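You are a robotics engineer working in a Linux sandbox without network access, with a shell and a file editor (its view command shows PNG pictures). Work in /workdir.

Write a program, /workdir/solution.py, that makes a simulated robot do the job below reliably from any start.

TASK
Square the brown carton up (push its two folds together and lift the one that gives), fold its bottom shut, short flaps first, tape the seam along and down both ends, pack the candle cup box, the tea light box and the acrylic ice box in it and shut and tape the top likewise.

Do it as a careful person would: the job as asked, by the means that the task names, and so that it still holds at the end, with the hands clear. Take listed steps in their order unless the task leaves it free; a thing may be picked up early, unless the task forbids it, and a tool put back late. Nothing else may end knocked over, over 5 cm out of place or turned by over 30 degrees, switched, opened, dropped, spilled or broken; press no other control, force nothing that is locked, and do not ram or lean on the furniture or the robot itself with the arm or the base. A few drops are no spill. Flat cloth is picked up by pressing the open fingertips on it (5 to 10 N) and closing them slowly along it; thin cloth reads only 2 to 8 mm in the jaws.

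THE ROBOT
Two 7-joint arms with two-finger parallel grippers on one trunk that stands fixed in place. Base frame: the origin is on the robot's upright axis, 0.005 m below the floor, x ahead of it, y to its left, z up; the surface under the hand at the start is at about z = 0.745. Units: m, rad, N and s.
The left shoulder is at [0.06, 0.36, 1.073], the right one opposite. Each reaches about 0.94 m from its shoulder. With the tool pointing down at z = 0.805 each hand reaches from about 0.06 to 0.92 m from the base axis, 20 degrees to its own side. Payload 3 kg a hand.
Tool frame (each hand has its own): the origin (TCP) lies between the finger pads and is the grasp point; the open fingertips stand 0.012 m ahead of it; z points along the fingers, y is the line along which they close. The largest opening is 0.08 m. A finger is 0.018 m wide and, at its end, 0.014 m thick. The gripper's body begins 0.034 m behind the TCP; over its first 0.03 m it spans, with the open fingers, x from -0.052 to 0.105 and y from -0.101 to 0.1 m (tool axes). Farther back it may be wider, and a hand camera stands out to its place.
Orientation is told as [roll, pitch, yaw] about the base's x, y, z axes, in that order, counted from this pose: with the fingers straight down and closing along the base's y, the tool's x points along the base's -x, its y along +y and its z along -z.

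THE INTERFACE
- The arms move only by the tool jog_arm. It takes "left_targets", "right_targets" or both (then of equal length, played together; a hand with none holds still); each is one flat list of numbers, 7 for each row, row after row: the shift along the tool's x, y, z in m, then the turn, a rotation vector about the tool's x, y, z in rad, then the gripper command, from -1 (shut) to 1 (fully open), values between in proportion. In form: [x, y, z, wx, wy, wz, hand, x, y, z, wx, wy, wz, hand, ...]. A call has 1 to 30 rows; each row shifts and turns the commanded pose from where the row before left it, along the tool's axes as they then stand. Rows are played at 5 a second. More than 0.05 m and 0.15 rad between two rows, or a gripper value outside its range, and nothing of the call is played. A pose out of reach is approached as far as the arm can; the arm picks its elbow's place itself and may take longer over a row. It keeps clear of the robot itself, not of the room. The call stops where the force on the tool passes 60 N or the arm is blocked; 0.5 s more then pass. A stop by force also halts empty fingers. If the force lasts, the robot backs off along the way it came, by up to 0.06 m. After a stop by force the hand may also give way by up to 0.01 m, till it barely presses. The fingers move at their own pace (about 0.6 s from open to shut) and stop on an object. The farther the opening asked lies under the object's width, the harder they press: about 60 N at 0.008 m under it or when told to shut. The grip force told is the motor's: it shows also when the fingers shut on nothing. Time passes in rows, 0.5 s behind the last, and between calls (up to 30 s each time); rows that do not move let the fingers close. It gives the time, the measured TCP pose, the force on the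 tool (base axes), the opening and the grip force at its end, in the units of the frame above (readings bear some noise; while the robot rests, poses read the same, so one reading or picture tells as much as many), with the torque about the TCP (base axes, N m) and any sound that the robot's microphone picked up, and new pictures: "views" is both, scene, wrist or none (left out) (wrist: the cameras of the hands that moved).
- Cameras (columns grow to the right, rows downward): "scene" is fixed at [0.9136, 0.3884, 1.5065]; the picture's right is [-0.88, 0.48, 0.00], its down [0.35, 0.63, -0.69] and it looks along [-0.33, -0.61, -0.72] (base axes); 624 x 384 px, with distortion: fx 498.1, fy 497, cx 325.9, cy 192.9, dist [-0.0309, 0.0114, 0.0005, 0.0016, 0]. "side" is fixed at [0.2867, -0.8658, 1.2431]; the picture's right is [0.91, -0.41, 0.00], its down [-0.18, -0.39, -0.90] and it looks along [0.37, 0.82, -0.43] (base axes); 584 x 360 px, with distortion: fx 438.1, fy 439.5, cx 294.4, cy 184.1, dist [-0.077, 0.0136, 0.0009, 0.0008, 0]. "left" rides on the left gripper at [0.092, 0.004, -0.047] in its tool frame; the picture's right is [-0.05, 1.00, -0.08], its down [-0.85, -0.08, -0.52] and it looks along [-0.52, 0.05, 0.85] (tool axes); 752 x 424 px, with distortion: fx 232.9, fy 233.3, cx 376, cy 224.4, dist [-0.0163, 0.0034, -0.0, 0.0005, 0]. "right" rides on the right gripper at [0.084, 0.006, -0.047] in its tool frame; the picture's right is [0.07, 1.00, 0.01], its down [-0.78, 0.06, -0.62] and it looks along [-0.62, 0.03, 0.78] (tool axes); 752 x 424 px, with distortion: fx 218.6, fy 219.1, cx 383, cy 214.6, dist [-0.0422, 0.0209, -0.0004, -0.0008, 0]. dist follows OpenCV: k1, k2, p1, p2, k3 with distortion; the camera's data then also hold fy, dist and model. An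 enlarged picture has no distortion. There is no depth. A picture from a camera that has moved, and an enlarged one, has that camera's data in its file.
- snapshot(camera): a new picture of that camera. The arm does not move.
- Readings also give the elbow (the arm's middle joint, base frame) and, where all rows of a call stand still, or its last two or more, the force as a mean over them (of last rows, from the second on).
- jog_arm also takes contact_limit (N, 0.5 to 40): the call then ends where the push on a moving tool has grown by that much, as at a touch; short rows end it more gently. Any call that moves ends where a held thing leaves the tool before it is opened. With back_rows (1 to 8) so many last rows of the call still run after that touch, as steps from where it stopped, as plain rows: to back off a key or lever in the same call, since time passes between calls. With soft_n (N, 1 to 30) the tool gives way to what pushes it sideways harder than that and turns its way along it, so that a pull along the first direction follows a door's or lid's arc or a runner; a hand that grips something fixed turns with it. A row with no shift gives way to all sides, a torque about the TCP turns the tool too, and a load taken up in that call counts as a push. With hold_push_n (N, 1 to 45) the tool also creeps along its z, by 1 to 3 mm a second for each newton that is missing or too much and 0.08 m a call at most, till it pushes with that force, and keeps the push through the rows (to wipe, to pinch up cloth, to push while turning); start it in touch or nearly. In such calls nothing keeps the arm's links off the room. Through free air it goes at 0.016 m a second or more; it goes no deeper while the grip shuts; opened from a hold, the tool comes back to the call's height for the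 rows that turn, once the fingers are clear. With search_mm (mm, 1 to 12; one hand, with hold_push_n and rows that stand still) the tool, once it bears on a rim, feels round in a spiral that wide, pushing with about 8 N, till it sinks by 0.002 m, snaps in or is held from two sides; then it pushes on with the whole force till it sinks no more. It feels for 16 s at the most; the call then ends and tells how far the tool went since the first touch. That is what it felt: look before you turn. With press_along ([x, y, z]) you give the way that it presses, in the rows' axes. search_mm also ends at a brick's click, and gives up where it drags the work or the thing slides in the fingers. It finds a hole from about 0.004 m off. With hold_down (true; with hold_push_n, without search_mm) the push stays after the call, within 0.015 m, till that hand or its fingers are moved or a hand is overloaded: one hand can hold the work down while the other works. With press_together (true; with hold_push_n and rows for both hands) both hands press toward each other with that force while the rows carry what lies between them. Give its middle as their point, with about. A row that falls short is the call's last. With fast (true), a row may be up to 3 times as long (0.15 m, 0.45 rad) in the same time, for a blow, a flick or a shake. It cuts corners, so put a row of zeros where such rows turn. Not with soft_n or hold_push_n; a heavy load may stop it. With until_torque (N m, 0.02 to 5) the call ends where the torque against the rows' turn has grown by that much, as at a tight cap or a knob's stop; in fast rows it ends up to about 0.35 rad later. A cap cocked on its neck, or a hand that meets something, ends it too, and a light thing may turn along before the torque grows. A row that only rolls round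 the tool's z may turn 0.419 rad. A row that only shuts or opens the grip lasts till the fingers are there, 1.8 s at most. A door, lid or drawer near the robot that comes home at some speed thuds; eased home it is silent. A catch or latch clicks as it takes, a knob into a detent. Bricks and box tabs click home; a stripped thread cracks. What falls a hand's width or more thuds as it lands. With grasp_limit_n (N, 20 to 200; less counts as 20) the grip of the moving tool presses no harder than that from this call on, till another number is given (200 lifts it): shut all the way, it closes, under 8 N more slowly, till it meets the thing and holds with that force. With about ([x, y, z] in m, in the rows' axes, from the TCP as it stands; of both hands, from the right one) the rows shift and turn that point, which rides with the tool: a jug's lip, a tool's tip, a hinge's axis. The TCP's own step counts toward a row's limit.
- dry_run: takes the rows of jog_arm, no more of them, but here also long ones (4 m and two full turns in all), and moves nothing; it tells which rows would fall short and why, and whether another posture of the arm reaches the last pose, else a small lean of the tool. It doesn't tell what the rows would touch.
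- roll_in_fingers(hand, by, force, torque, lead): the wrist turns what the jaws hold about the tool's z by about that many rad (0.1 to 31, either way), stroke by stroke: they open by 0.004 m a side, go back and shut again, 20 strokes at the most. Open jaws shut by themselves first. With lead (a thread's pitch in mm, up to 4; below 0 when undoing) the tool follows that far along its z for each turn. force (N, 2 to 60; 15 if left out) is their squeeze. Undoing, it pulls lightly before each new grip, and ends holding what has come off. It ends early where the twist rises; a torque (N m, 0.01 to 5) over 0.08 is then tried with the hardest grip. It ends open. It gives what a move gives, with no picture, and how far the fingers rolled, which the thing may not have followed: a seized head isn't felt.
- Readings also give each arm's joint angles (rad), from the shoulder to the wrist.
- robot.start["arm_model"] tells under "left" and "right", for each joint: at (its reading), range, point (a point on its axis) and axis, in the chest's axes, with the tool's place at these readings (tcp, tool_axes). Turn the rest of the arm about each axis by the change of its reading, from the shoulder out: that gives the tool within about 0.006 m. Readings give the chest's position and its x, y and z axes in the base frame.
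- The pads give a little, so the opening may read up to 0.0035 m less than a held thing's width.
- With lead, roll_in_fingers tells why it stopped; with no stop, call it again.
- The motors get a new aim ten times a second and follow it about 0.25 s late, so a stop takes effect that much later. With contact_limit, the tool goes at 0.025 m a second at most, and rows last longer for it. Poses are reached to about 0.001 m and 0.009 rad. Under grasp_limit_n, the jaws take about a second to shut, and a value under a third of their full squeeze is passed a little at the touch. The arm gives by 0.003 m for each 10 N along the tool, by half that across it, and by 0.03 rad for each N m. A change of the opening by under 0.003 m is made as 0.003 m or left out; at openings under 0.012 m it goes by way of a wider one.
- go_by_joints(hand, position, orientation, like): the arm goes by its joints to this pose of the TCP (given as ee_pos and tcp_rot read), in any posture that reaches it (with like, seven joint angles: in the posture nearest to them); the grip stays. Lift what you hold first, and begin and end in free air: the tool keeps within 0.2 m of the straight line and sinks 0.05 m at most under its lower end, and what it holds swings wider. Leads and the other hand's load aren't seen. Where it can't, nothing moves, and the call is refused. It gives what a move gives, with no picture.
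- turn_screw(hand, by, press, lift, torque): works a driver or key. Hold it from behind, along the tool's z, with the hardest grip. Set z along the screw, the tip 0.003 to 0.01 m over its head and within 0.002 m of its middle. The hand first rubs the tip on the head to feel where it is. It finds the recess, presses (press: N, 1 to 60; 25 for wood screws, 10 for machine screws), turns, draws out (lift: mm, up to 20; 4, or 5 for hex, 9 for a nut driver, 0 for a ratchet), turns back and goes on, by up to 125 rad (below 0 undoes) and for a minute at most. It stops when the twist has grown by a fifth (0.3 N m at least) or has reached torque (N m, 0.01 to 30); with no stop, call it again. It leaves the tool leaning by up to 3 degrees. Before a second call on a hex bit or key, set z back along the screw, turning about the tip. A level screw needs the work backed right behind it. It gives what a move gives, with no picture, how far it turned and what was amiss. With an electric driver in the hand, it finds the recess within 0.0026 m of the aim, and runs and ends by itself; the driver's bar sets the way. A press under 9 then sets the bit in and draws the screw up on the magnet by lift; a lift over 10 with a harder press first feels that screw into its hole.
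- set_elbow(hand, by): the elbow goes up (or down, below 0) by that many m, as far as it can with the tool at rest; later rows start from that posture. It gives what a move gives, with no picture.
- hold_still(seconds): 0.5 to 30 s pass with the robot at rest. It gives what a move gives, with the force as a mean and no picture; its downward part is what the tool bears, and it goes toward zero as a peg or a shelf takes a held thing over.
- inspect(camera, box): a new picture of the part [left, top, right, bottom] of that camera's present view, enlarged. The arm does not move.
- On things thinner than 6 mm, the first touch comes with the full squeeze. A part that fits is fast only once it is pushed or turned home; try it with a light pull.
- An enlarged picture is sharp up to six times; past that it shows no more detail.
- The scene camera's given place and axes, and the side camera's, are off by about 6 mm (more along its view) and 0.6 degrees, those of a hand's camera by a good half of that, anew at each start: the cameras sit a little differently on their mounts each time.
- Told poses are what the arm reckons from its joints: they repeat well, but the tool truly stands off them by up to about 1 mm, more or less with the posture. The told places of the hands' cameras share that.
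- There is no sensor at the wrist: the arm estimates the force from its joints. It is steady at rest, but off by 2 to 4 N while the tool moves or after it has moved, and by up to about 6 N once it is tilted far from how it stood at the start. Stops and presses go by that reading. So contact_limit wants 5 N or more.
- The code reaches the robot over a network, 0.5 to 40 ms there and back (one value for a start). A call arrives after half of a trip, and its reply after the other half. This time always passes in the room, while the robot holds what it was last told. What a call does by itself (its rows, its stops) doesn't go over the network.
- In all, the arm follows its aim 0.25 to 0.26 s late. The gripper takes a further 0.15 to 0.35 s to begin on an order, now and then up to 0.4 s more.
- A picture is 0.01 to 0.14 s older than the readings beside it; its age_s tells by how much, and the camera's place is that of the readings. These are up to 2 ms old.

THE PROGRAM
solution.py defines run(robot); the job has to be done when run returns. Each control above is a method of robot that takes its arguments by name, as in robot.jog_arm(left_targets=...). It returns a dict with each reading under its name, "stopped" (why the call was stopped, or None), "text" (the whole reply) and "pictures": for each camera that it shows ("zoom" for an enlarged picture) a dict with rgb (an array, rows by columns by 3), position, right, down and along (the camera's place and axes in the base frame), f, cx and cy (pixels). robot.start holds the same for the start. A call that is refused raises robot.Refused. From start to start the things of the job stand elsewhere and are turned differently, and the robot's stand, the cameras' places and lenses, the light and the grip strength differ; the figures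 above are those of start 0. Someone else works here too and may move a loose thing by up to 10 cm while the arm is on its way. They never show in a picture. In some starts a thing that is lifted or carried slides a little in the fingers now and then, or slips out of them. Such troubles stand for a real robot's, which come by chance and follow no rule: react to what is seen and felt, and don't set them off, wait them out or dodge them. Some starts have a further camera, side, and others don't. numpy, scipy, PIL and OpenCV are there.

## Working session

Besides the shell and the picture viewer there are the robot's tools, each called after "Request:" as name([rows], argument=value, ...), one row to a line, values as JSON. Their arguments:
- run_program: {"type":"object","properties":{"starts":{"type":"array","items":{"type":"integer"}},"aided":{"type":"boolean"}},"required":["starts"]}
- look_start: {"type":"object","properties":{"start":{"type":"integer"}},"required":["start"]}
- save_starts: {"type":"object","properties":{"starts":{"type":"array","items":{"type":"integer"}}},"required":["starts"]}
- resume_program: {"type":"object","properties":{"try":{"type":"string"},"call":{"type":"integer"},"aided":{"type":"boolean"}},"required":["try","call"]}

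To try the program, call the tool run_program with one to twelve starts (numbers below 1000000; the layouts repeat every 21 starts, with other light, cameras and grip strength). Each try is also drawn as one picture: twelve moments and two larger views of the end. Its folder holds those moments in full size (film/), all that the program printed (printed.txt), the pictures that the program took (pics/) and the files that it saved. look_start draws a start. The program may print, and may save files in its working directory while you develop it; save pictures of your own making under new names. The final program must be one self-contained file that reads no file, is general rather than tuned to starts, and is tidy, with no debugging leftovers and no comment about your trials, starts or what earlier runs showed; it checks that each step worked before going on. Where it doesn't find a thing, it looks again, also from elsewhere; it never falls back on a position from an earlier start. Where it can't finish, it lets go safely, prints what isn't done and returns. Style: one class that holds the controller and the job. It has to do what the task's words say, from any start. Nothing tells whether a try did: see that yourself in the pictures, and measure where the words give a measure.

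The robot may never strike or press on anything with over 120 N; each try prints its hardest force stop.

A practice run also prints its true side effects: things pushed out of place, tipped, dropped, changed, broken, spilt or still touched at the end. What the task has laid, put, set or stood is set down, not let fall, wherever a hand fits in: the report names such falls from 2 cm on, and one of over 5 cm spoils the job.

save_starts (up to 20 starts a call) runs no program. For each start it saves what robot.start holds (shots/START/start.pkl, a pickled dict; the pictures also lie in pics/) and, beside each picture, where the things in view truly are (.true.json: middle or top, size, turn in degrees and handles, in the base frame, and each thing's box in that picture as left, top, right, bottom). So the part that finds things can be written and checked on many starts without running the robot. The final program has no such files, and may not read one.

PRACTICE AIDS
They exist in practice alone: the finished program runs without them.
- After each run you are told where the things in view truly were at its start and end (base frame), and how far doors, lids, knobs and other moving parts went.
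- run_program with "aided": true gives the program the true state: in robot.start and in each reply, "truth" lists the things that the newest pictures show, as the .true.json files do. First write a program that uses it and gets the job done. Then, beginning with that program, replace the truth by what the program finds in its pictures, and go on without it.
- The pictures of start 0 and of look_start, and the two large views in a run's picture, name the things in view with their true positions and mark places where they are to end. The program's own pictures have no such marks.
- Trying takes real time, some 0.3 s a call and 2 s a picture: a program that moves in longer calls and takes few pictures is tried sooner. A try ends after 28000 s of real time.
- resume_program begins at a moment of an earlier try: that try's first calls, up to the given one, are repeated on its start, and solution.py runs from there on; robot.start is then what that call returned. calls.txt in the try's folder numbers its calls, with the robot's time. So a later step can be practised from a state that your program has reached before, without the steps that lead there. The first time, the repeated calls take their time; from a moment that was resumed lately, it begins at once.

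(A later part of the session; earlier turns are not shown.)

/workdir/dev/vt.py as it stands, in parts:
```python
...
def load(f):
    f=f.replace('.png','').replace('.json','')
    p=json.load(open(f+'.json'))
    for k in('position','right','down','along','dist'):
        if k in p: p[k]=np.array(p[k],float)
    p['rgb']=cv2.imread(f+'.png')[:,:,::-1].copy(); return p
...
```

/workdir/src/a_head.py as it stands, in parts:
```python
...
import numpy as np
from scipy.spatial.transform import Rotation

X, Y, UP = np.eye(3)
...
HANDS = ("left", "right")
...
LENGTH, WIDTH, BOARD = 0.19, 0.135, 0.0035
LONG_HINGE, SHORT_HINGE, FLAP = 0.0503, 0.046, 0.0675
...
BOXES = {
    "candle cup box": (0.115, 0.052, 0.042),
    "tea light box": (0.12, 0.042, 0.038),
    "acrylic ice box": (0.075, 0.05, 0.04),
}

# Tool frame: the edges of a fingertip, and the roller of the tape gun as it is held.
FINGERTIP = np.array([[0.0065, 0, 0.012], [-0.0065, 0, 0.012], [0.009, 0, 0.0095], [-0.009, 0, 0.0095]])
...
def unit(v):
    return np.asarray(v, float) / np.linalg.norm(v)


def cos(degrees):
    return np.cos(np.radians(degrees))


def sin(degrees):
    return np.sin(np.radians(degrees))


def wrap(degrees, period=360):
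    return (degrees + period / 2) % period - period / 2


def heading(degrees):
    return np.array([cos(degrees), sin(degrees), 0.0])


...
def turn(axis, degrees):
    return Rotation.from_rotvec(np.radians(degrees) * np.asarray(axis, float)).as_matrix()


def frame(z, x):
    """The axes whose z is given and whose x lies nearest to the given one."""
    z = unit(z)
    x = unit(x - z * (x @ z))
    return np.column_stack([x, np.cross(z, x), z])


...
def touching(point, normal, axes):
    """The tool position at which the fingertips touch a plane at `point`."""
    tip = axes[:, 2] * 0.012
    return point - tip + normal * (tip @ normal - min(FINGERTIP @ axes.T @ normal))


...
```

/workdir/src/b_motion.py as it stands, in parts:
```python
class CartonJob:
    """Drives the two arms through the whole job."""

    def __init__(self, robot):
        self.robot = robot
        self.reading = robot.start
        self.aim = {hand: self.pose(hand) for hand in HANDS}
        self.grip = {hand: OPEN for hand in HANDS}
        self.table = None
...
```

```bash
cd /workdir && python3 - <<'E'
s=open('src/a_head.py').read()
head,cls=s.split('class CartonJob:')
head=head.replace('from scipy.spatial.transform import Rotation','from scipy.optimize import minimize\nfrom scipy.spatial.transform import Rotation')
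head=head.replace('''# Tool frame: the edges''','''# Colours, as Lab's a and b over its lightness.
TINTS = {"candle cup box": (0.0, 0.0), "tea light box": (-0.26, -0.14), "acrylic ice box": (0.33, -0.39),
         "tape gun": (0.68, 0.47)}
CELL = 0.003

# Tool frame: the edges''')
open('src/a_head.py','w').write(head)
open('src/a_job.py','w').write('class CartonJob:'+cls)
E
cat > src/a_image.py <<'E'
# ---------------------------------------------------------------------- shapes
# A block is four rows: its middle and its three half edges. A line is its two ends.

def thing(name, middle, yaw=0.0, **more):
    return SimpleNamespace(name=name, middle=np.array(middle, float), yaw=yaw, **more)


def carton_blocks(carton):
    """Walls and flaps. A lying carton is placed by its lowest wall, a standing one by its middle."""
    across, tube = (UP, Y) if carton.lying else (Y, UP)
    short = X * cos(carton.angle) + across * sin(carton.angle)
    end = X * sin(carton.angle) - across * cos(carton.angle)
    middle = short * WIDTH / 2 * carton.lying
    walls = [(X * LENGTH / 2, end, short * WIDTH / 2, SHORT_HINGE), (short * WIDTH / 2, across, X * LENGTH / 2, LONG_HINGE)]
    walls += [(-place, -out, along, hinge) for place, out, along, hinge in walls]
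    blocks = []
    for (place, out, along, hinge), upper_fold in zip(walls, carton.folds):
        blocks.append([middle + place + out * BOARD / 2, along, tube * hinge, out * BOARD / 2])
        for way, fold in ((tube, upper_fold), (-tube, carton.lower_fold)):
            flap, board = (way * cos(fold) - out * sin(fold)) * FLAP / 2, (out * cos(fold) + way * sin(fold)) * BOARD / 2
            blocks.append([middle + place + way * hinge + flap + board, along - unit(along) * getattr(carton, 'slit', (0.004, 0.001))[hinge > 0.05], flap, board])
    return blocks


def ring(middle, radius):
    return [[middle + heading(angle) * radius, middle + heading(angle + 15) * radius] for angle in range(0, 360, 15)]


def shape(item):
    """The blocks of a thing, and all its edges, in the base frame."""
    lines = []
    if item.name == "carton":
        blocks = carton_blocks(item)
    elif item.name == "tape gun":
        k = getattr(item, 'k', np.zeros(20))
        blocks = [[X * (-0.0525 + k[0]), X * (0.0625 + k[1]), Y * (0.011 + k[2]), UP * (0.015 + k[3])]]
        roll = np.array([0.073, 0.028, 0.026]) + k[4:7]
        lines = ring(roll, 0.053 + k[7]) + ring(roll + UP * k[8], 0.036 + k[9]) + ring(np.array([0.1807, -0.0327, 0.026]) + k[10:13], 0.01 + k[13])[::3]
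    elif item.name == "leaflet":
        k = getattr(item, 'k', np.zeros(20))
        blocks = [[0 * X, X * (0.21 + k[0]), Y * (0.06 + k[1]) + UP * (0.132 + k[2]), (Y * 0.9 - UP * 0.41) * 0.001]]
    else:
        blocks = [[0 * X, *np.diag(BOXES[item.name]) / 2]]
    for middle, *halves in blocks:
        for a, b, c in (np.roll(halves, first, axis=0) for first in range(3)):
            lines += [[middle + side - a, middle + side + a] for side in (b + c, b - c, c - b, -b - c)]
    spin = turn(UP, item.yaw).T
    return np.array(blocks) @ spin + np.outer([1, 0, 0, 0], item.middle), np.array(lines) @ spin + item.middle


def sampling(lines, spacing):
    """Spreads points over lines: for each its line and its share of the way along that."""
    counts = np.round(np.linalg.norm(lines[:, 1] - lines[:, 0], axis=1) / spacing + 0.1).astype(int)
    return np.repeat(np.arange(len(lines)), counts), np.concatenate([(np.arange(n) + 0.5) / max(n, 1) for n in counts])


def along_lines(lines, which, share):
    return lines[which, 0] + (lines[which, 1] - lines[which, 0]) * share[:, None]


def in_sight(points, eye, blocks):
    seen = np.ones(len(points), bool)
    for middle, *halves in blocks:
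        inverse = np.linalg.inv(halves * (1 - 0.0003 / np.linalg.norm(halves, axis=1))[:, None])
        start, way = (points - middle) @ inverse, (eye - points) @ inverse + 1e-9
        low, high = (-1 - start) / way, (1 - start) / way
        seen &= np.minimum(low, high).max(axis=1).clip(0) >= np.maximum(low, high).min(axis=1)
    return seen


# ---------------------------------------------------------------------- pictures

def view_of(picture, mount):
    """A picture made ready for measuring. `mount.error` corrects the place and the axes of its camera."""
    lab = cv2.GaussianBlur(cv2.cvtColor(np.float32(picture["rgb"]) / 255, cv2.COLOR_RGB2Lab), (0, 0), 0.7)
    return SimpleNamespace(picture=picture, mount=mount, colour=lab * np.float32([1, 1.5, 1.5]),
                           tint=lab[..., 1:] / (lab[..., :1] + 16))


def project(view, points):
    """The pixels at which points show; far outside the picture for those behind the camera."""
    picture, error = view.picture, view.mount.error
    axes = np.column_stack([picture["right"], picture["down"], picture["along"]])
    local = (points - picture["position"] - axes @ error[:3]) @ (axes @ Rotation.from_rotvec(error[3:]).as_matrix())
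    depth = np.maximum(local[..., 2], 1e-6)
    x, y = (local[..., 0] / depth).clip(-2.5, 2.5), (local[..., 1] / depth).clip(-1.6, 1.6)
    k1, k2, p1, p2 = picture.get("dist", np.zeros(5))[:4]
    square = x * x + y * y
    scale = np.maximum(1 + square * (k1 + square * k2), 0.75) + 2 * (p1 * y + p2 * x)
    return np.stack([picture["cx"] + picture["f"] * (x * scale + p2 * square),
                     picture["cy"] + picture.get("fy", picture["f"]) * (y * scale + p1 * square)], axis=-1)


def shows(view, pixels):
    return ((pixels > 3) & (pixels < np.array(view.tint.shape[1::-1]) - 4)).all(axis=-1)


def sample(image, pixels):
    return cv2.remap(image, np.float32(pixels), None, cv2.INTER_LINEAR, borderMode=cv2.BORDER_REPLICATE)


def edge_field(image):
    """Edges as complex numbers: the square of the gradient, summed over the colours."""
    gradient = cv2.Sobel(image, -1, 1, 0, scale=1 / 8) + 1j * cv2.Sobel(image, -1, 0, 1, scale=1 / 8)
    return (gradient ** 2).sum(axis=-1)


def level_grid(middle, cells, cell=CELL):
    steps = np.arange(-cells, cells + 1) * cell
    return middle + steps[None, :, None] * X + steps[:, None, None] * Y


def level_maps(views, grid, tint=None, contrast=2.5):
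    """What the views agree on in a level plane: its edges, and where it has the given tint."""
    edges, paint, count = 0, np.zeros(grid.shape[:2]), 0.5
    for view in views:
        pixels = project(view, grid)
        shown, field = shows(view, pixels), edge_field(sample(view.colour, pixels))
        edges, count = edges + shown * field / (abs(field) + contrast ** 2), count + shown
        if tint is not None:
            off = np.linalg.norm(sample(view.tint, pixels) - tint, axis=-1) / (0.15 + 0.15 * np.hypot(*tint))
            paint += shown * np.exp(-off ** 2)
    return edges / count, cv2.blur(paint / count, (7, 7))


def search(views, item, within, yaws):
    """Moves a thing to where, within that distance and at one of those yaws, its level edges and its colour show best."""
    blocks, lines = shape(item)
    lines = lines[abs(lines[:, 1, 2] - lines[:, 0, 2]) < 0.1 * np.linalg.norm(lines[:, 1] - lines[:, 0], axis=1)]
    which, share = sampling(lines, CELL)
    points = along_lines(lines, which, share)
    seen = in_sight(points, item.middle + UP * 0.3, blocks)
    offsets, ways = points[seen] - item.middle, (lines[:, 1] - lines[:, 0])[which[seen]]
    normals = np.arctan2(ways[:, 1], ways[:, 0]) + np.pi / 2
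    reach, rim = int(within / CELL), int(np.linalg.norm(offsets[:, :2], axis=1).max() / CELL) + 1
    scores = np.zeros((len(yaws), 2 * reach + 1, 2 * reach + 1), np.float32)
    layers = np.round((offsets[:, 2] - offsets[:, 2].max()) / 0.009)
    for layer in np.unique(layers):
        part = layers == layer
        if part.mean() < 0.05:
            continue
        grid = level_grid(item.middle + UP * offsets[part, 2].mean(), reach + rim)
        edges, paint = level_maps(views, grid, TINTS.get(item.name))
        maps = cv2.GaussianBlur(np.float32(np.dstack([edges.real, edges.imag, paint])), (0, 0), 0.8)
        for score, yaw in zip(scores, yaws):
            cells = np.round(offsets[part] @ turn(UP, yaw - item.yaw).T / CELL).astype(int) + rim
            doubled = 2 * (normals[part] + np.radians(yaw - item.yaw))
            pattern = np.zeros((2 * rim + 1, 2 * rim + 1, 3), np.float32)
            pattern[cells[:, 1], cells[:, 0]] = np.column_stack([np.cos(doubled), np.sin(doubled), np.ones(len(cells))])
            score += cv2.matchTemplate(maps, pattern, cv2.TM_CCORR) * part.mean() / pattern[..., 2].sum()
    best = np.unravel_index(scores.argmax(), scores.shape)
    item.middle, item.yaw = level_grid(item.middle, reach)[best[1:]], float(yaws[best[0]])
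    return scores[best]


def edge_profiles(view, pixels, normals, span):
    """For each pixel, how clearly an edge crosses its normal at every half pixel within the span."""
    field = edge_field(view.colour)
    field = sample(np.float32(np.dstack([field.real, field.imag])),
                   pixels[:, None] + normals[:, None] * np.arange(-span, span + 0.1, 0.5)[:, None])
    doubled = np.column_stack([normals[:, 0] ** 2 - normals[:, 1] ** 2, 2 * normals[:, 0] * normals[:, 1]])
    strength = np.float32((field * doubled[:, None]).sum(axis=-1).clip(0))
    return strength / (cv2.dilate(strength, np.ones((1, 9))) + 1.5 ** 2)


def adjust(knobs, amounts):
    for (owner, name, step), amount in zip(knobs, amounts):
        setattr(owner, name, getattr(owner, name) + step * amount)


def best_amounts(profiles, slopes, span, blurs):
    """The knob amounts that bring the most points onto edges; `slopes` tells the pixels that each moves them."""
    rows, amounts = np.arange(len(profiles)), np.zeros(slopes.shape[1])

    def cost(trial, table):
        place = (2 * (slopes @ trial + span)).clip(0, 4 * span - 1e-3)
        low, high = table[rows, place.astype(int)], table[rows, place.astype(int) + 1]
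        return trial @ trial - (low + (high - low) * (place % 1)).sum(), 2 * trial - 2 * (high - low) @ slopes

    for blur in blurs:
        blurred = cv2.GaussianBlur(profiles, (0, 1), 2 * blur)
        for knob in np.eye(len(amounts)):
            amounts = min(amounts + knob * np.linspace(-1, 1, 21)[:, None], key=lambda trial: cost(trial, blurred)[0])
        amounts = minimize(cost, amounts, args=(blurred,), jac=True, method="BFGS", options={"maxiter": 80}).x
    return amounts, -cost(amounts, profiles)[0] / len(profiles)


def fit(views, items, knobs, span=16):
    """Turns knobs, (owner, attribute, likely error), till the things' edges lie on the pictures'. Returns the share that do."""
    def outlines():
        return [np.concatenate(parts) for parts in zip(*map(shape, items))]

    def trace(ahead=0.0):
        points = along_lines(outlines()[1], which, share + ahead)
        return np.concatenate([project(view, points[mask]) for view, mask in zip(views, masks)])

    support = 0.0
    for blurs in ((3, 1.5), (1.2, 0.6)):
        blocks, lines = outlines()
        which, share = sampling(lines, 0.009)
        spots = along_lines(lines, which, share)
        masks = [shows(view, project(view, spots)) & in_sight(spots, view.picture["position"], blocks) for view in views]
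        owner = np.repeat(np.arange(len(views)), np.sum(masks, axis=1))
        if len(owner) < 20:
            return 0.0
        pixels = trace()
        normals = (trace(0.01) - pixels)[:, ::-1] * [1, -1]
        normals /= np.linalg.norm(normals, axis=1, keepdims=True) + 1e-12
        profiles = np.concatenate([edge_profiles(views[n], pixels[owner == n], normals[owner == n], span)
                                   for n in np.unique(owner)])
        slopes = []
        for knob in knobs:
            adjust([knob], [0.01])
            slopes.append(((trace() - pixels) * normals).sum(axis=1) * 100)
            adjust([knob], [-0.01])
        amounts, support = best_amounts(profiles, np.column_stack(slopes), span, blurs)
        adjust(knobs, amounts)
    return support


def place_knobs(item, height=0.0):
    return [(item, "middle", X * 0.008), (item, "middle", Y * 0.008), (item, "middle", UP * height), (item, "yaw", 5.0)]


E
cat > dev/v3.py <<'E'
import sys,pickle,time
exec(open('src/a_head.py').read()+open('src/a_image.py').read())
np.set_printoptions(precision=1,suppress=True,linewidth=200)
def draw(view,items,scale=2):
    im=cv2.resize(view.picture['rgb'][:,:,::-1],None,fx=scale,fy=scale,interpolation=cv2.INTER_CUBIC)
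    B,L=[np.concatenate(p) for p in zip(*map(shape,items))]; P=along_lines(L,*sampling(L,0.004)); P=P[in_sight(P,view.picture['position'],B)]; uv=project(view,P)
    for u,v in (uv[shows(view,uv)]+0.5)*scale-0.5: im[int(round(v)),int(round(u))]=(0,255,0)
    return im
def survey(k):
    d=pickle.load(open('data/s%d.pkl'%k,'rb')); t=d['truth']; T=t['candle cup box']['foot_top_z'][0]; t0=time.time()
    M={h:SimpleNamespace(error=np.zeros(6)) for h in HANDS}; V=[view_of(v,M[v['hand']]) for v in d['views']]
    z=0.74; I=[]; sc=[]
    for n in BOXES:
        b=thing(n,[0.65,-0.05,z+BOXES[n][2]/2]); sc.append(search(V,b,0.55,np.arange(0,180,6))); fit(V,[b],place_knobs(b,0.012)); I.append(b)
    z=np.median([b.middle[2]-BOXES[b.name][2]/2 for b in I])
    c=thing('carton',[0.65,-0.05,z+BOARD],lying=True,angle=2,folds=np.zeros(4),lower_fold=0); g=thing('tape gun',[0.65,-0.1,z+0.029]); l=thing('leaflet',[0.8,-0.05,z+0.1325])
    for i,st in((c,3),(g,5),(l,3)):
        sc.append(search(V,i,0.6,np.arange(-180,180,st))); I.append(i)
    for i in I: i.middle=i.middle+UP*(T-z)
    return d,T,z,M,V,I,sc,time.time()-t0
def errors(I,t):
    o=[]
    for i in I:
        n={'carton':'brown carton','tape gun':'red tape gun'}.get(i.name,i.name)
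        if n not in t: o.append('-'); continue
        e=(i.middle-t[n]['centre'])@turn(UP,t[n]['yaw'])
        if 'gun' in n: e=e+[0.037,0.0205,0]
        o.append('%5.1f %5.1f %5.1f'%(e[0]*1000,e[1]*1000,wrap(i.yaw-t[n]['yaw'],180 if 'box' in n else 360)))
    return ' | '.join(o)
if __name__=='__main__':
  for k in map(int,sys.argv[1:]):
    d,T,z,M,V,I,sc,dt=survey(k); t0=time.time()
    pickle.dump(I,open('tmp/coarse%d.pkl'%k,'wb'))
    for i in I: fit(V,[i],place_knobs(i))
    K=[(M[h],'error',s) for h in HANDS for s in np.diag([0.003]*3+[0.006]*3)]
    s=fit(V,I[:5],K+[k_ for i in I[:5] for k_ in place_knobs(i)])
    print(k,'dz %.1f'%((z-T)*1000),np.round(np.array(sc)*100).astype(int),'%.2f %.0fs %.0fs'%(s,dt,time.time()-t0),errors(I,d['truth']),flush=True)
    pickle.dump((I,M),open('tmp/fit%d.pkl'%k,'wb'))
  cv2.imwrite('tmp/a.png',np.vstack([draw(V[i],I)[::-1,::-1] for i in(2,5)]))
E
OMP_NUM_THREADS=1 python3 dev/v3.py 0 8
```

```text
Traceback (most recent call last):
  File "<stdin>", line 2, in <module>
ValueError: not enough values to unpack (expected 2, got 1)
Traceback (most recent call last):
  File "/workdir/dev/v3.py", line 2, in <module>
    exec(open('src/a_head.py').read()+open('src/a_image.py').read())
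    ~~~~^^^^^^^^^^^^^^^^^^^^^^^^^^^^^^^^^^^^^^^^^^^^^^^^^^^^^^^^^^^^
  File "<string>", line 197, in <module>
NameError: name 'CELL' is not defined
```

View /workdir/tmp/a.png

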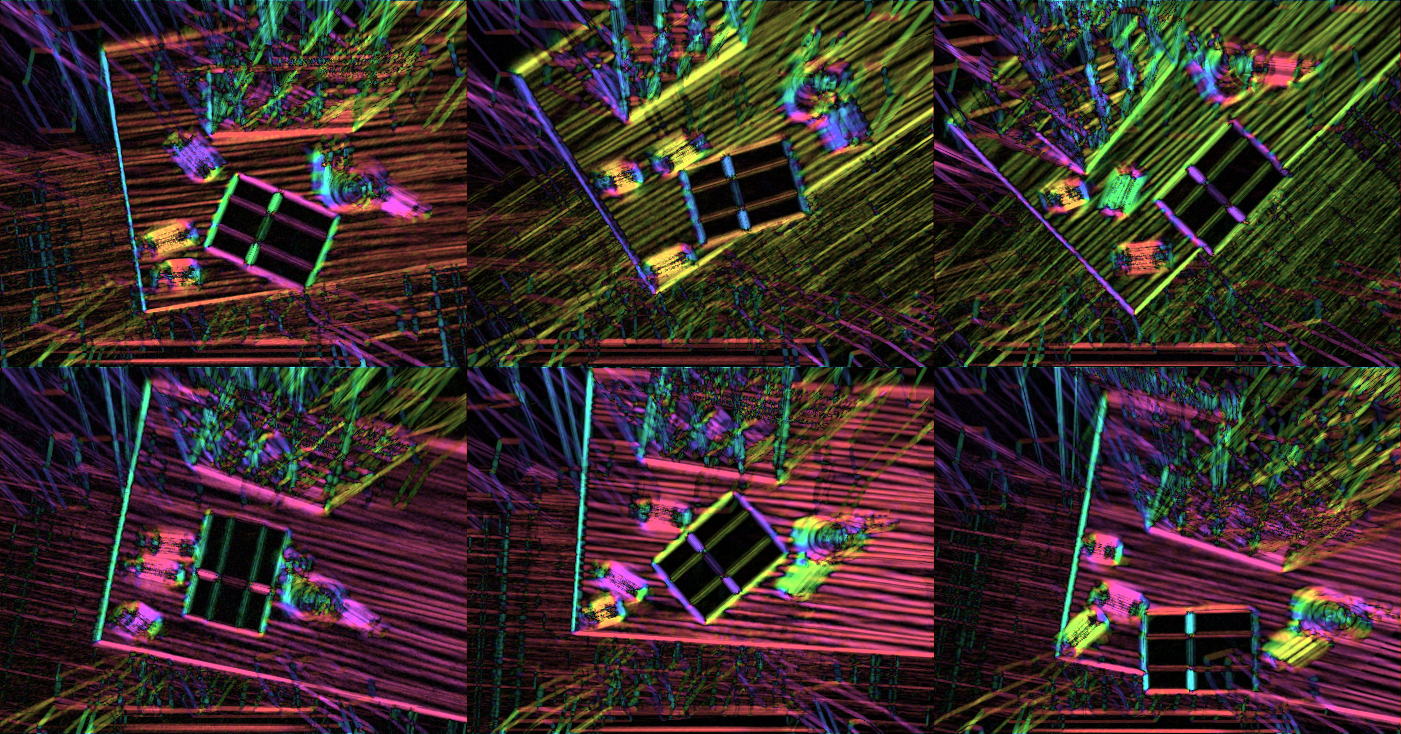

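```bash
cd /workdir && python3 - <<'E'
head=open('src/a_head.py').read()
head=head.replace('from scipy.spatial.transform import Rotation','from scipy.optimize import minimize\nfrom scipy.spatial.transform import Rotation')
head=head.replace('''# Tool frame: the edges''','''# Colours, as Lab's a and b over its lightness.
TINTS = {"candle cup box": (0.0, 0.0), "tea light box": (-0.26, -0.14), "acrylic ice box": (0.33, -0.39),
         "tape gun": (0.68, 0.47)}
CELL = 0.003

# Tool frame: the edges''')
open('src/a_head.py','w').write(head)
E
OMP_NUM_THREADS=1 python3 dev/v3.py 0 8
```

```text
0 dz 5.4 [122 124 105  46  99  41] 0.63 16s 2s  -0.1   0.4  -0.3 |  -1.3  -0.8   0.5 |   0.9   0.5   0.9 |   0.4   1.9   0.3 |   1.6   3.6  -0.1 |  26.7 -154.0 -175.7
8 dz 4.0 [105 115 102  40  82  44] 0.56 16s 3s  -0.2  -0.6  -0.1 |   0.1  -0.2  -0.1 |  -0.7  -0.4  -0.2 |   0.8   2.2   0.1 | - | -421.0 244.9  92.3
```

View /workdir/tmp/a.png

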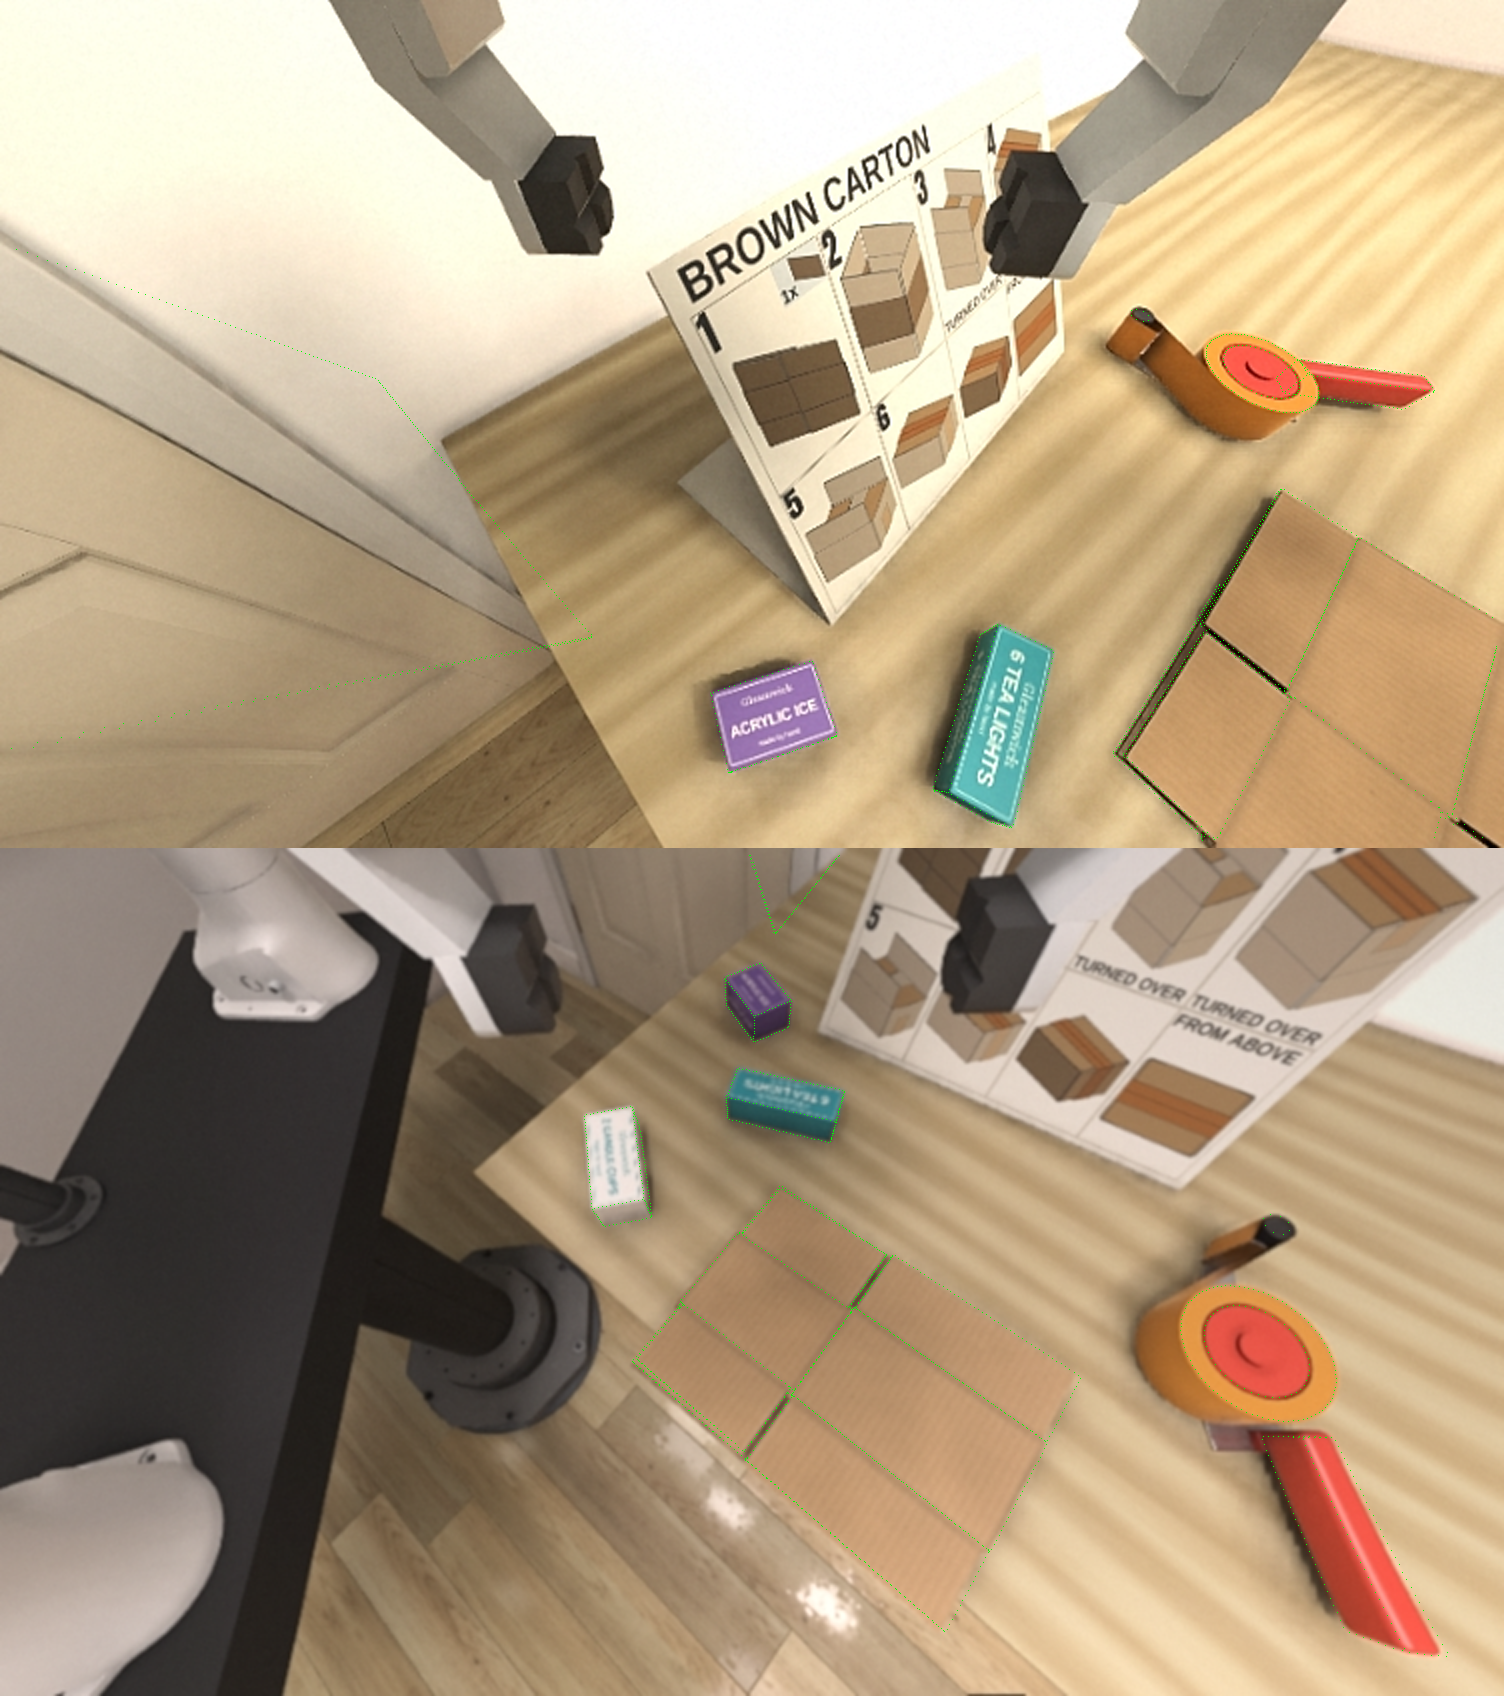

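```bash
cd /workdir && export OMP_NUM_THREADS=1 OPENCV_FOR_THREADS_NUM=1; (python3 dev/v3.py 1 2 3 4 5 6 7 9 10 > tmp/o1.txt &) ; python3 dev/v3.py 11 12 13 14 15 16 17 18 19 20 > tmp/o2.txt; sleep 3; cat tmp/o1.txt tmp/o2.txt | sed 's/  */ /g'
```

```text
1 dz 4.9 [111 108 104 37 89 49] 0.58 16s 2s -0.2 0.4 0.9 | 0.1 0.2 0.1 | -0.3 0.5 0.0 | 0.7 2.8 0.6 | -0.0 3.8 -0.0 | -
2 dz -1.2 [106 106 100 32 90 46] 0.55 17s 3s 0.7 0.2 -0.2 | 0.6 0.4 0.6 | 0.5 -0.7 -0.3 | 0.1 2.2 -0.2 | - | -
3 dz -1.8 [ 99 113 89 38 101 45] 0.56 16s 3s 1.8 -0.3 -0.4 | 1.2 0.0 0.1 | -0.5 0.1 0.1 | 0.7 2.5 0.5 | -0.6 3.1 -0.3 | 624.0 -329.2 16.4
4 dz 1.3 [104 110 95 41 84 44] 0.57 16s 2s 0.6 0.7 -0.5 | -0.7 -0.7 -0.2 | 0.1 -1.8 -0.7 | -0.3 1.3 -0.1 | - | -
5 dz 2.5 [ 98 104 100 41 85 50] 0.58 14s 2s -0.4 -0.1 0.1 | 0.1 -0.3 0.0 | -0.0 -0.1 0.3 | -0.6 1.8 0.2 | 0.9 4.7 -0.3 | 453.5 -243.4 177.3
6 dz -1.1 [96 93 76 40 87 48] 0.53 15s 2s 344.4 -333.9 76.9 | -1.0 0.2 -0.3 | -0.7 0.8 0.6 | 1.4 2.6 0.1 | 2.0 1.9 0.4 | 585.1 -422.1 -172.1
7 dz -2.8 [112 120 109 47 65 48] 0.60 15s 2s -0.6 -0.2 -0.5 | 0.4 0.3 -0.1 | -1.2 -0.4 -0.4 | 0.6 1.1 -0.6 | - | -
9 dz 4.7 [119 111 110 37 76 51] 0.54 15s 2s 0.3 -0.2 0.0 | -0.3 0.1 -0.6 | 0.6 0.5 -0.7 | -0.1 2.5 -0.7 | - | 229.0 -591.5 -17.3
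10 dz -1.0 [87 93 76 39 89 51] 0.52 15s 2s 348.5 -293.2 -65.8 | -1.7 -1.9 0.5 | 0.8 1.2 0.3 | 1.3 -3.4 -0.3 | -0.6 3.3 -0.5 | 235.3 -684.1 167.7
11 dz 2.6 [118 121 116 31 92 46] 0.57 17s 3s 0.5 0.4 0.3 | 0.6 -0.2 0.3 | 0.6 -1.2 -0.3 | 1.1 2.2 0.4 | -1.1 4.8 -0.1 | 439.3 -592.3 -4.2
12 dz -2.9 [109 121 112 37 80 43] 0.56 16s 2s -2.2 -1.9 -0.7 | 1.4 -0.9 0.3 | 1.5 1.2 1.0 | 0.9 3.4 -0.6 | 3.5 1.2 0.5 | -
13 dz 8.5 [112 106 98 29 77 35] 0.53 17s 3s 2.3 -1.6 -0.1 | -0.0 0.9 0.4 | 0.1 -1.2 0.2 | 0.3 0.7 -0.7 | 2.9 3.3 -0.4 | -54.7 -586.0 6.3
14 dz 1.9 [120 82 105 31 86 36] 0.53 15s 2s -0.8 -0.7 0.7 | -1.5 1.7 -0.4 | -0.4 0.5 0.4 | -1.4 1.1 -1.6 | 2.7 4.2 1.0 | 10.0 -159.2 -179.4
15 dz -0.6 [111 113 105 44 86 44] 0.55 14s 2s 0.8 0.2 0.0 | 0.5 -0.6 -0.3 | 0.9 0.0 0.2 | 1.4 3.9 0.1 | - | 217.5 -557.6 -1.8
16 dz -0.2 [96 96 90 39 92 45] 0.58 15s 2s -0.7 0.4 -0.6 | 0.3 -0.6 0.2 | -1.2 0.5 -0.2 | 0.2 1.8 -0.2 | -1.3 4.7 -0.5 | 422.3 -159.7 -175.8
17 dz 5.7 [100 100 102 37 95 40] 0.53 14s 2s -360.4 -239.6 -71.5 | 0.7 1.0 0.6 | 0.0 0.1 -0.8 | 1.2 1.7 -0.5 | 2.0 3.9 -0.6 | -956.2 415.4 149.7
18 dz -8.1 [93 72 83 37 77 39] 0.58 15s 2s -0.1 0.7 0.3 | -0.2 -2.5 -0.6 | -0.5 -0.9 0.2 | -0.0 2.6 -0.1 | 1.8 3.3 -0.1 | 498.0 -192.4 3.2
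19 dz -2.5 [101 102 87 34 92 43] 0.58 15s 2s 0.2 0.6 -0.2 | -1.0 -0.1 -0.8 | -0.3 -0.1 -0.4 | -0.2 -3.6 0.3 | -1.3 2.9 0.2 | 367.3 -79.2 3.8
20 dz -2.7 [114 123 106 37 100 40] 0.55 15s 3s 0.7 -1.6 -0.4 | 0.5 0.5 0.2 | -0.6 -2.9 -0.5 | 2.3 2.6 -0.3 | - | 364.5 -314.8 -175.8
```

```bash
cd /workdir && export OMP_NUM_THREADS=1; cat > dev/v4.py <<'E'
import sys; sys.path.insert(0,'dev')
import v3; from v3 import *
src=open('src/a_image.py').read()
a=src.index('def carton_blocks'); b=src.index('def ring')
f=src[a:b].replace('* FLAP / 2','* (FLAP+carton.k[int(hinge>0.048)]) / 2').replace("getattr(carton, 'slit', (0.004, 0.001))[hinge > 0.05]","(0.003+carton.k[2+int(hinge>0.048)])").replace('SHORT_HINGE','SHORT_HINGE+0*carton.k[4]').replace('LONG_HINGE','LONG_HINGE+0*carton.k[5]')
exec(f,v3.__dict__)
R=[];G=[];L=[]
for k in (0,1,3,5,8,9,11,13,15,16,19,20):
    d=pickle.load(open('data/s%d.pkl'%k,'rb')); t=d['truth']; I,M=pickle.load(open('tmp/fit%d.pkl'%k,'rb')); V=[view_of(v,M[v['hand']]) for v in d['views']]
    c,g,l=I[3:]; c.k=np.zeros(6); g.k=np.zeros(20); g.k[3]=0.008; l.k=np.zeros(3)
    for i in I[:4]:
        x=t[i.name if i is not c else 'brown carton']; i.middle[:2]=x['centre'][:2]; i.yaw=x['yaw']
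    K=[(M[h],'error',s) for h in HANDS for s in np.diag([0.003]*3+[0.006]*3)]
    s=fit(V,I[:4],K+[(c,'k',e*0.003) for e in np.eye(6)[:4]]); R.append(c.k[:4]*1000)
    s2=fit(V,[g],place_knobs(g,0.002)+[(g,'k',e*0.003) for e in np.eye(20)[[1,2,3,5,6,7,8,9,10,11,12,13]]]); G.append(np.r_[g.k[:14],g.middle[2]-t['candle cup box']['foot_top_z'][0]]*1000)
    if 'leaflet' in t:
        l.yaw=t['leaflet']['yaw']; l.middle=np.array(t['leaflet']['centre'])-heading(l.yaw+90)*0.048; l.k[1]=-0.012
        s3=fit(V,[l],place_knobs(l,0.002)+[(l,'k',e*0.01) for e in np.eye(3)]); L.append(np.r_[l.k,(l.middle-t['leaflet']['centre'])@turn(UP,l.yaw),s3/10]*1000)
    if k==8: cv2.imwrite('tmp/a.png',np.hstack([draw(V[5],I,3)[::-1,::-1][300:1272,900:],draw(V[6],I,3)[::-1,::-1][300:1272,0:1000]]))
for A in R,G,L: print(np.median(A,0),'\n  ',np.std(A,0))
E
python3 dev/v4.py
```

```text
[ 1.7  1.8 -0.1  0.4] 
   [1.8 0.9 1.4 1.3]
[ 0.   1.3 -1.2  0.3  0.  -1.3  0.6  1.   0.5  1.   0.   0.   0.   0.  26.1] 
   [0.  1.6 0.6 3.7 0.  0.8 2.1 0.2 0.1 0.2 0.  0.  0.  0.  2.5]
[ -1.    6.6 -14.6  -0.1 -31.1 -10.2  63.3] 
   [2.2 5.9 4.7 2.2 5.4 3.6 5.5]
```

View /workdir/tmp/a.png

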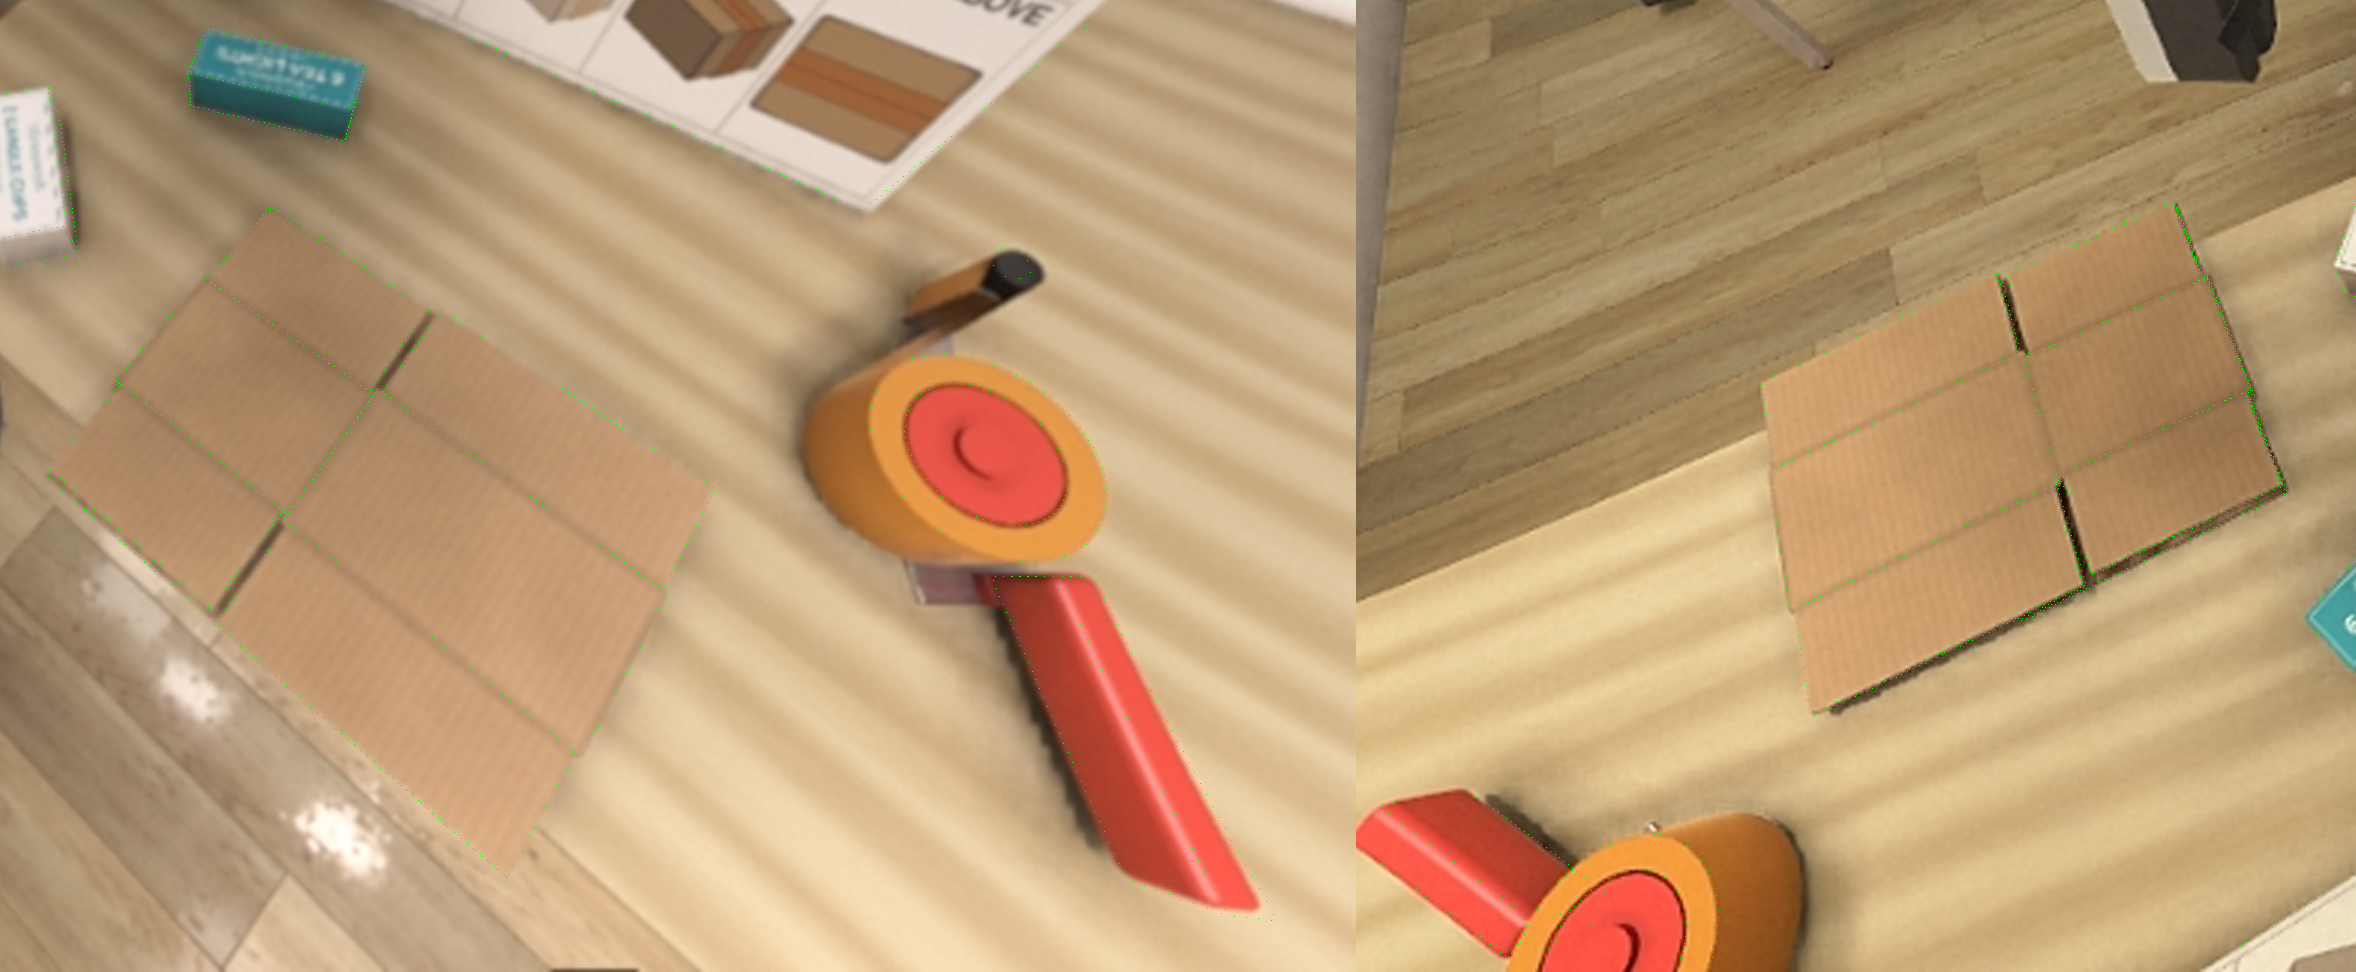

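```bash
cd /workdir && cat > dev/v5.py <<'E'
import sys; sys.path.insert(0,'dev')
from v3 import *
acc=0
for k in (0,13,14,16,17,18,19,8,9,11,15,20):
    d=pickle.load(open('data/s%d.pkl'%k,'rb')); t=d['truth']; I,M=pickle.load(open('tmp/fit%d.pkl'%k,'rb')); V=[view_of(v,M[v['hand']]) for v in d['views']]
    l=t['leaflet']; c=np.array(l['centre']); c[2]=l['foot_top_z'][0]; u=heading(l['yaw']); n=heading(l['yaw']+90)
    rows=[]
    for z in np.arange(0.29,-0.021,-0.002):
        grid=c+UP*z+np.arange(-0.2,0.2,0.002)[:,None,None]*u+np.arange(-0.12,0.12,0.002)[None,:,None]*n
        e,p=level_maps(V,grid); rows.append(e.real.mean(0))
    acc=acc+np.array(rows)/12
cv2.imwrite('tmp/a.png',cv2.resize(np.uint8(np.clip(acc/acc.max(),0,1)**2*255),None,fx=4,fy=4))
from scipy.ndimage import maximum_filter
for i,j in zip(*np.nonzero((acc==maximum_filter(acc,7))&(acc>0.3))): print('z %.3f y %.3f %.2f'%(0.29-i*0.002,-0.12+j*0.002,acc[i,j]))
E
python3 dev/v5.py
```

```text
z 0.126 y -0.026 0.32
z 0.004 y -0.096 0.78
```

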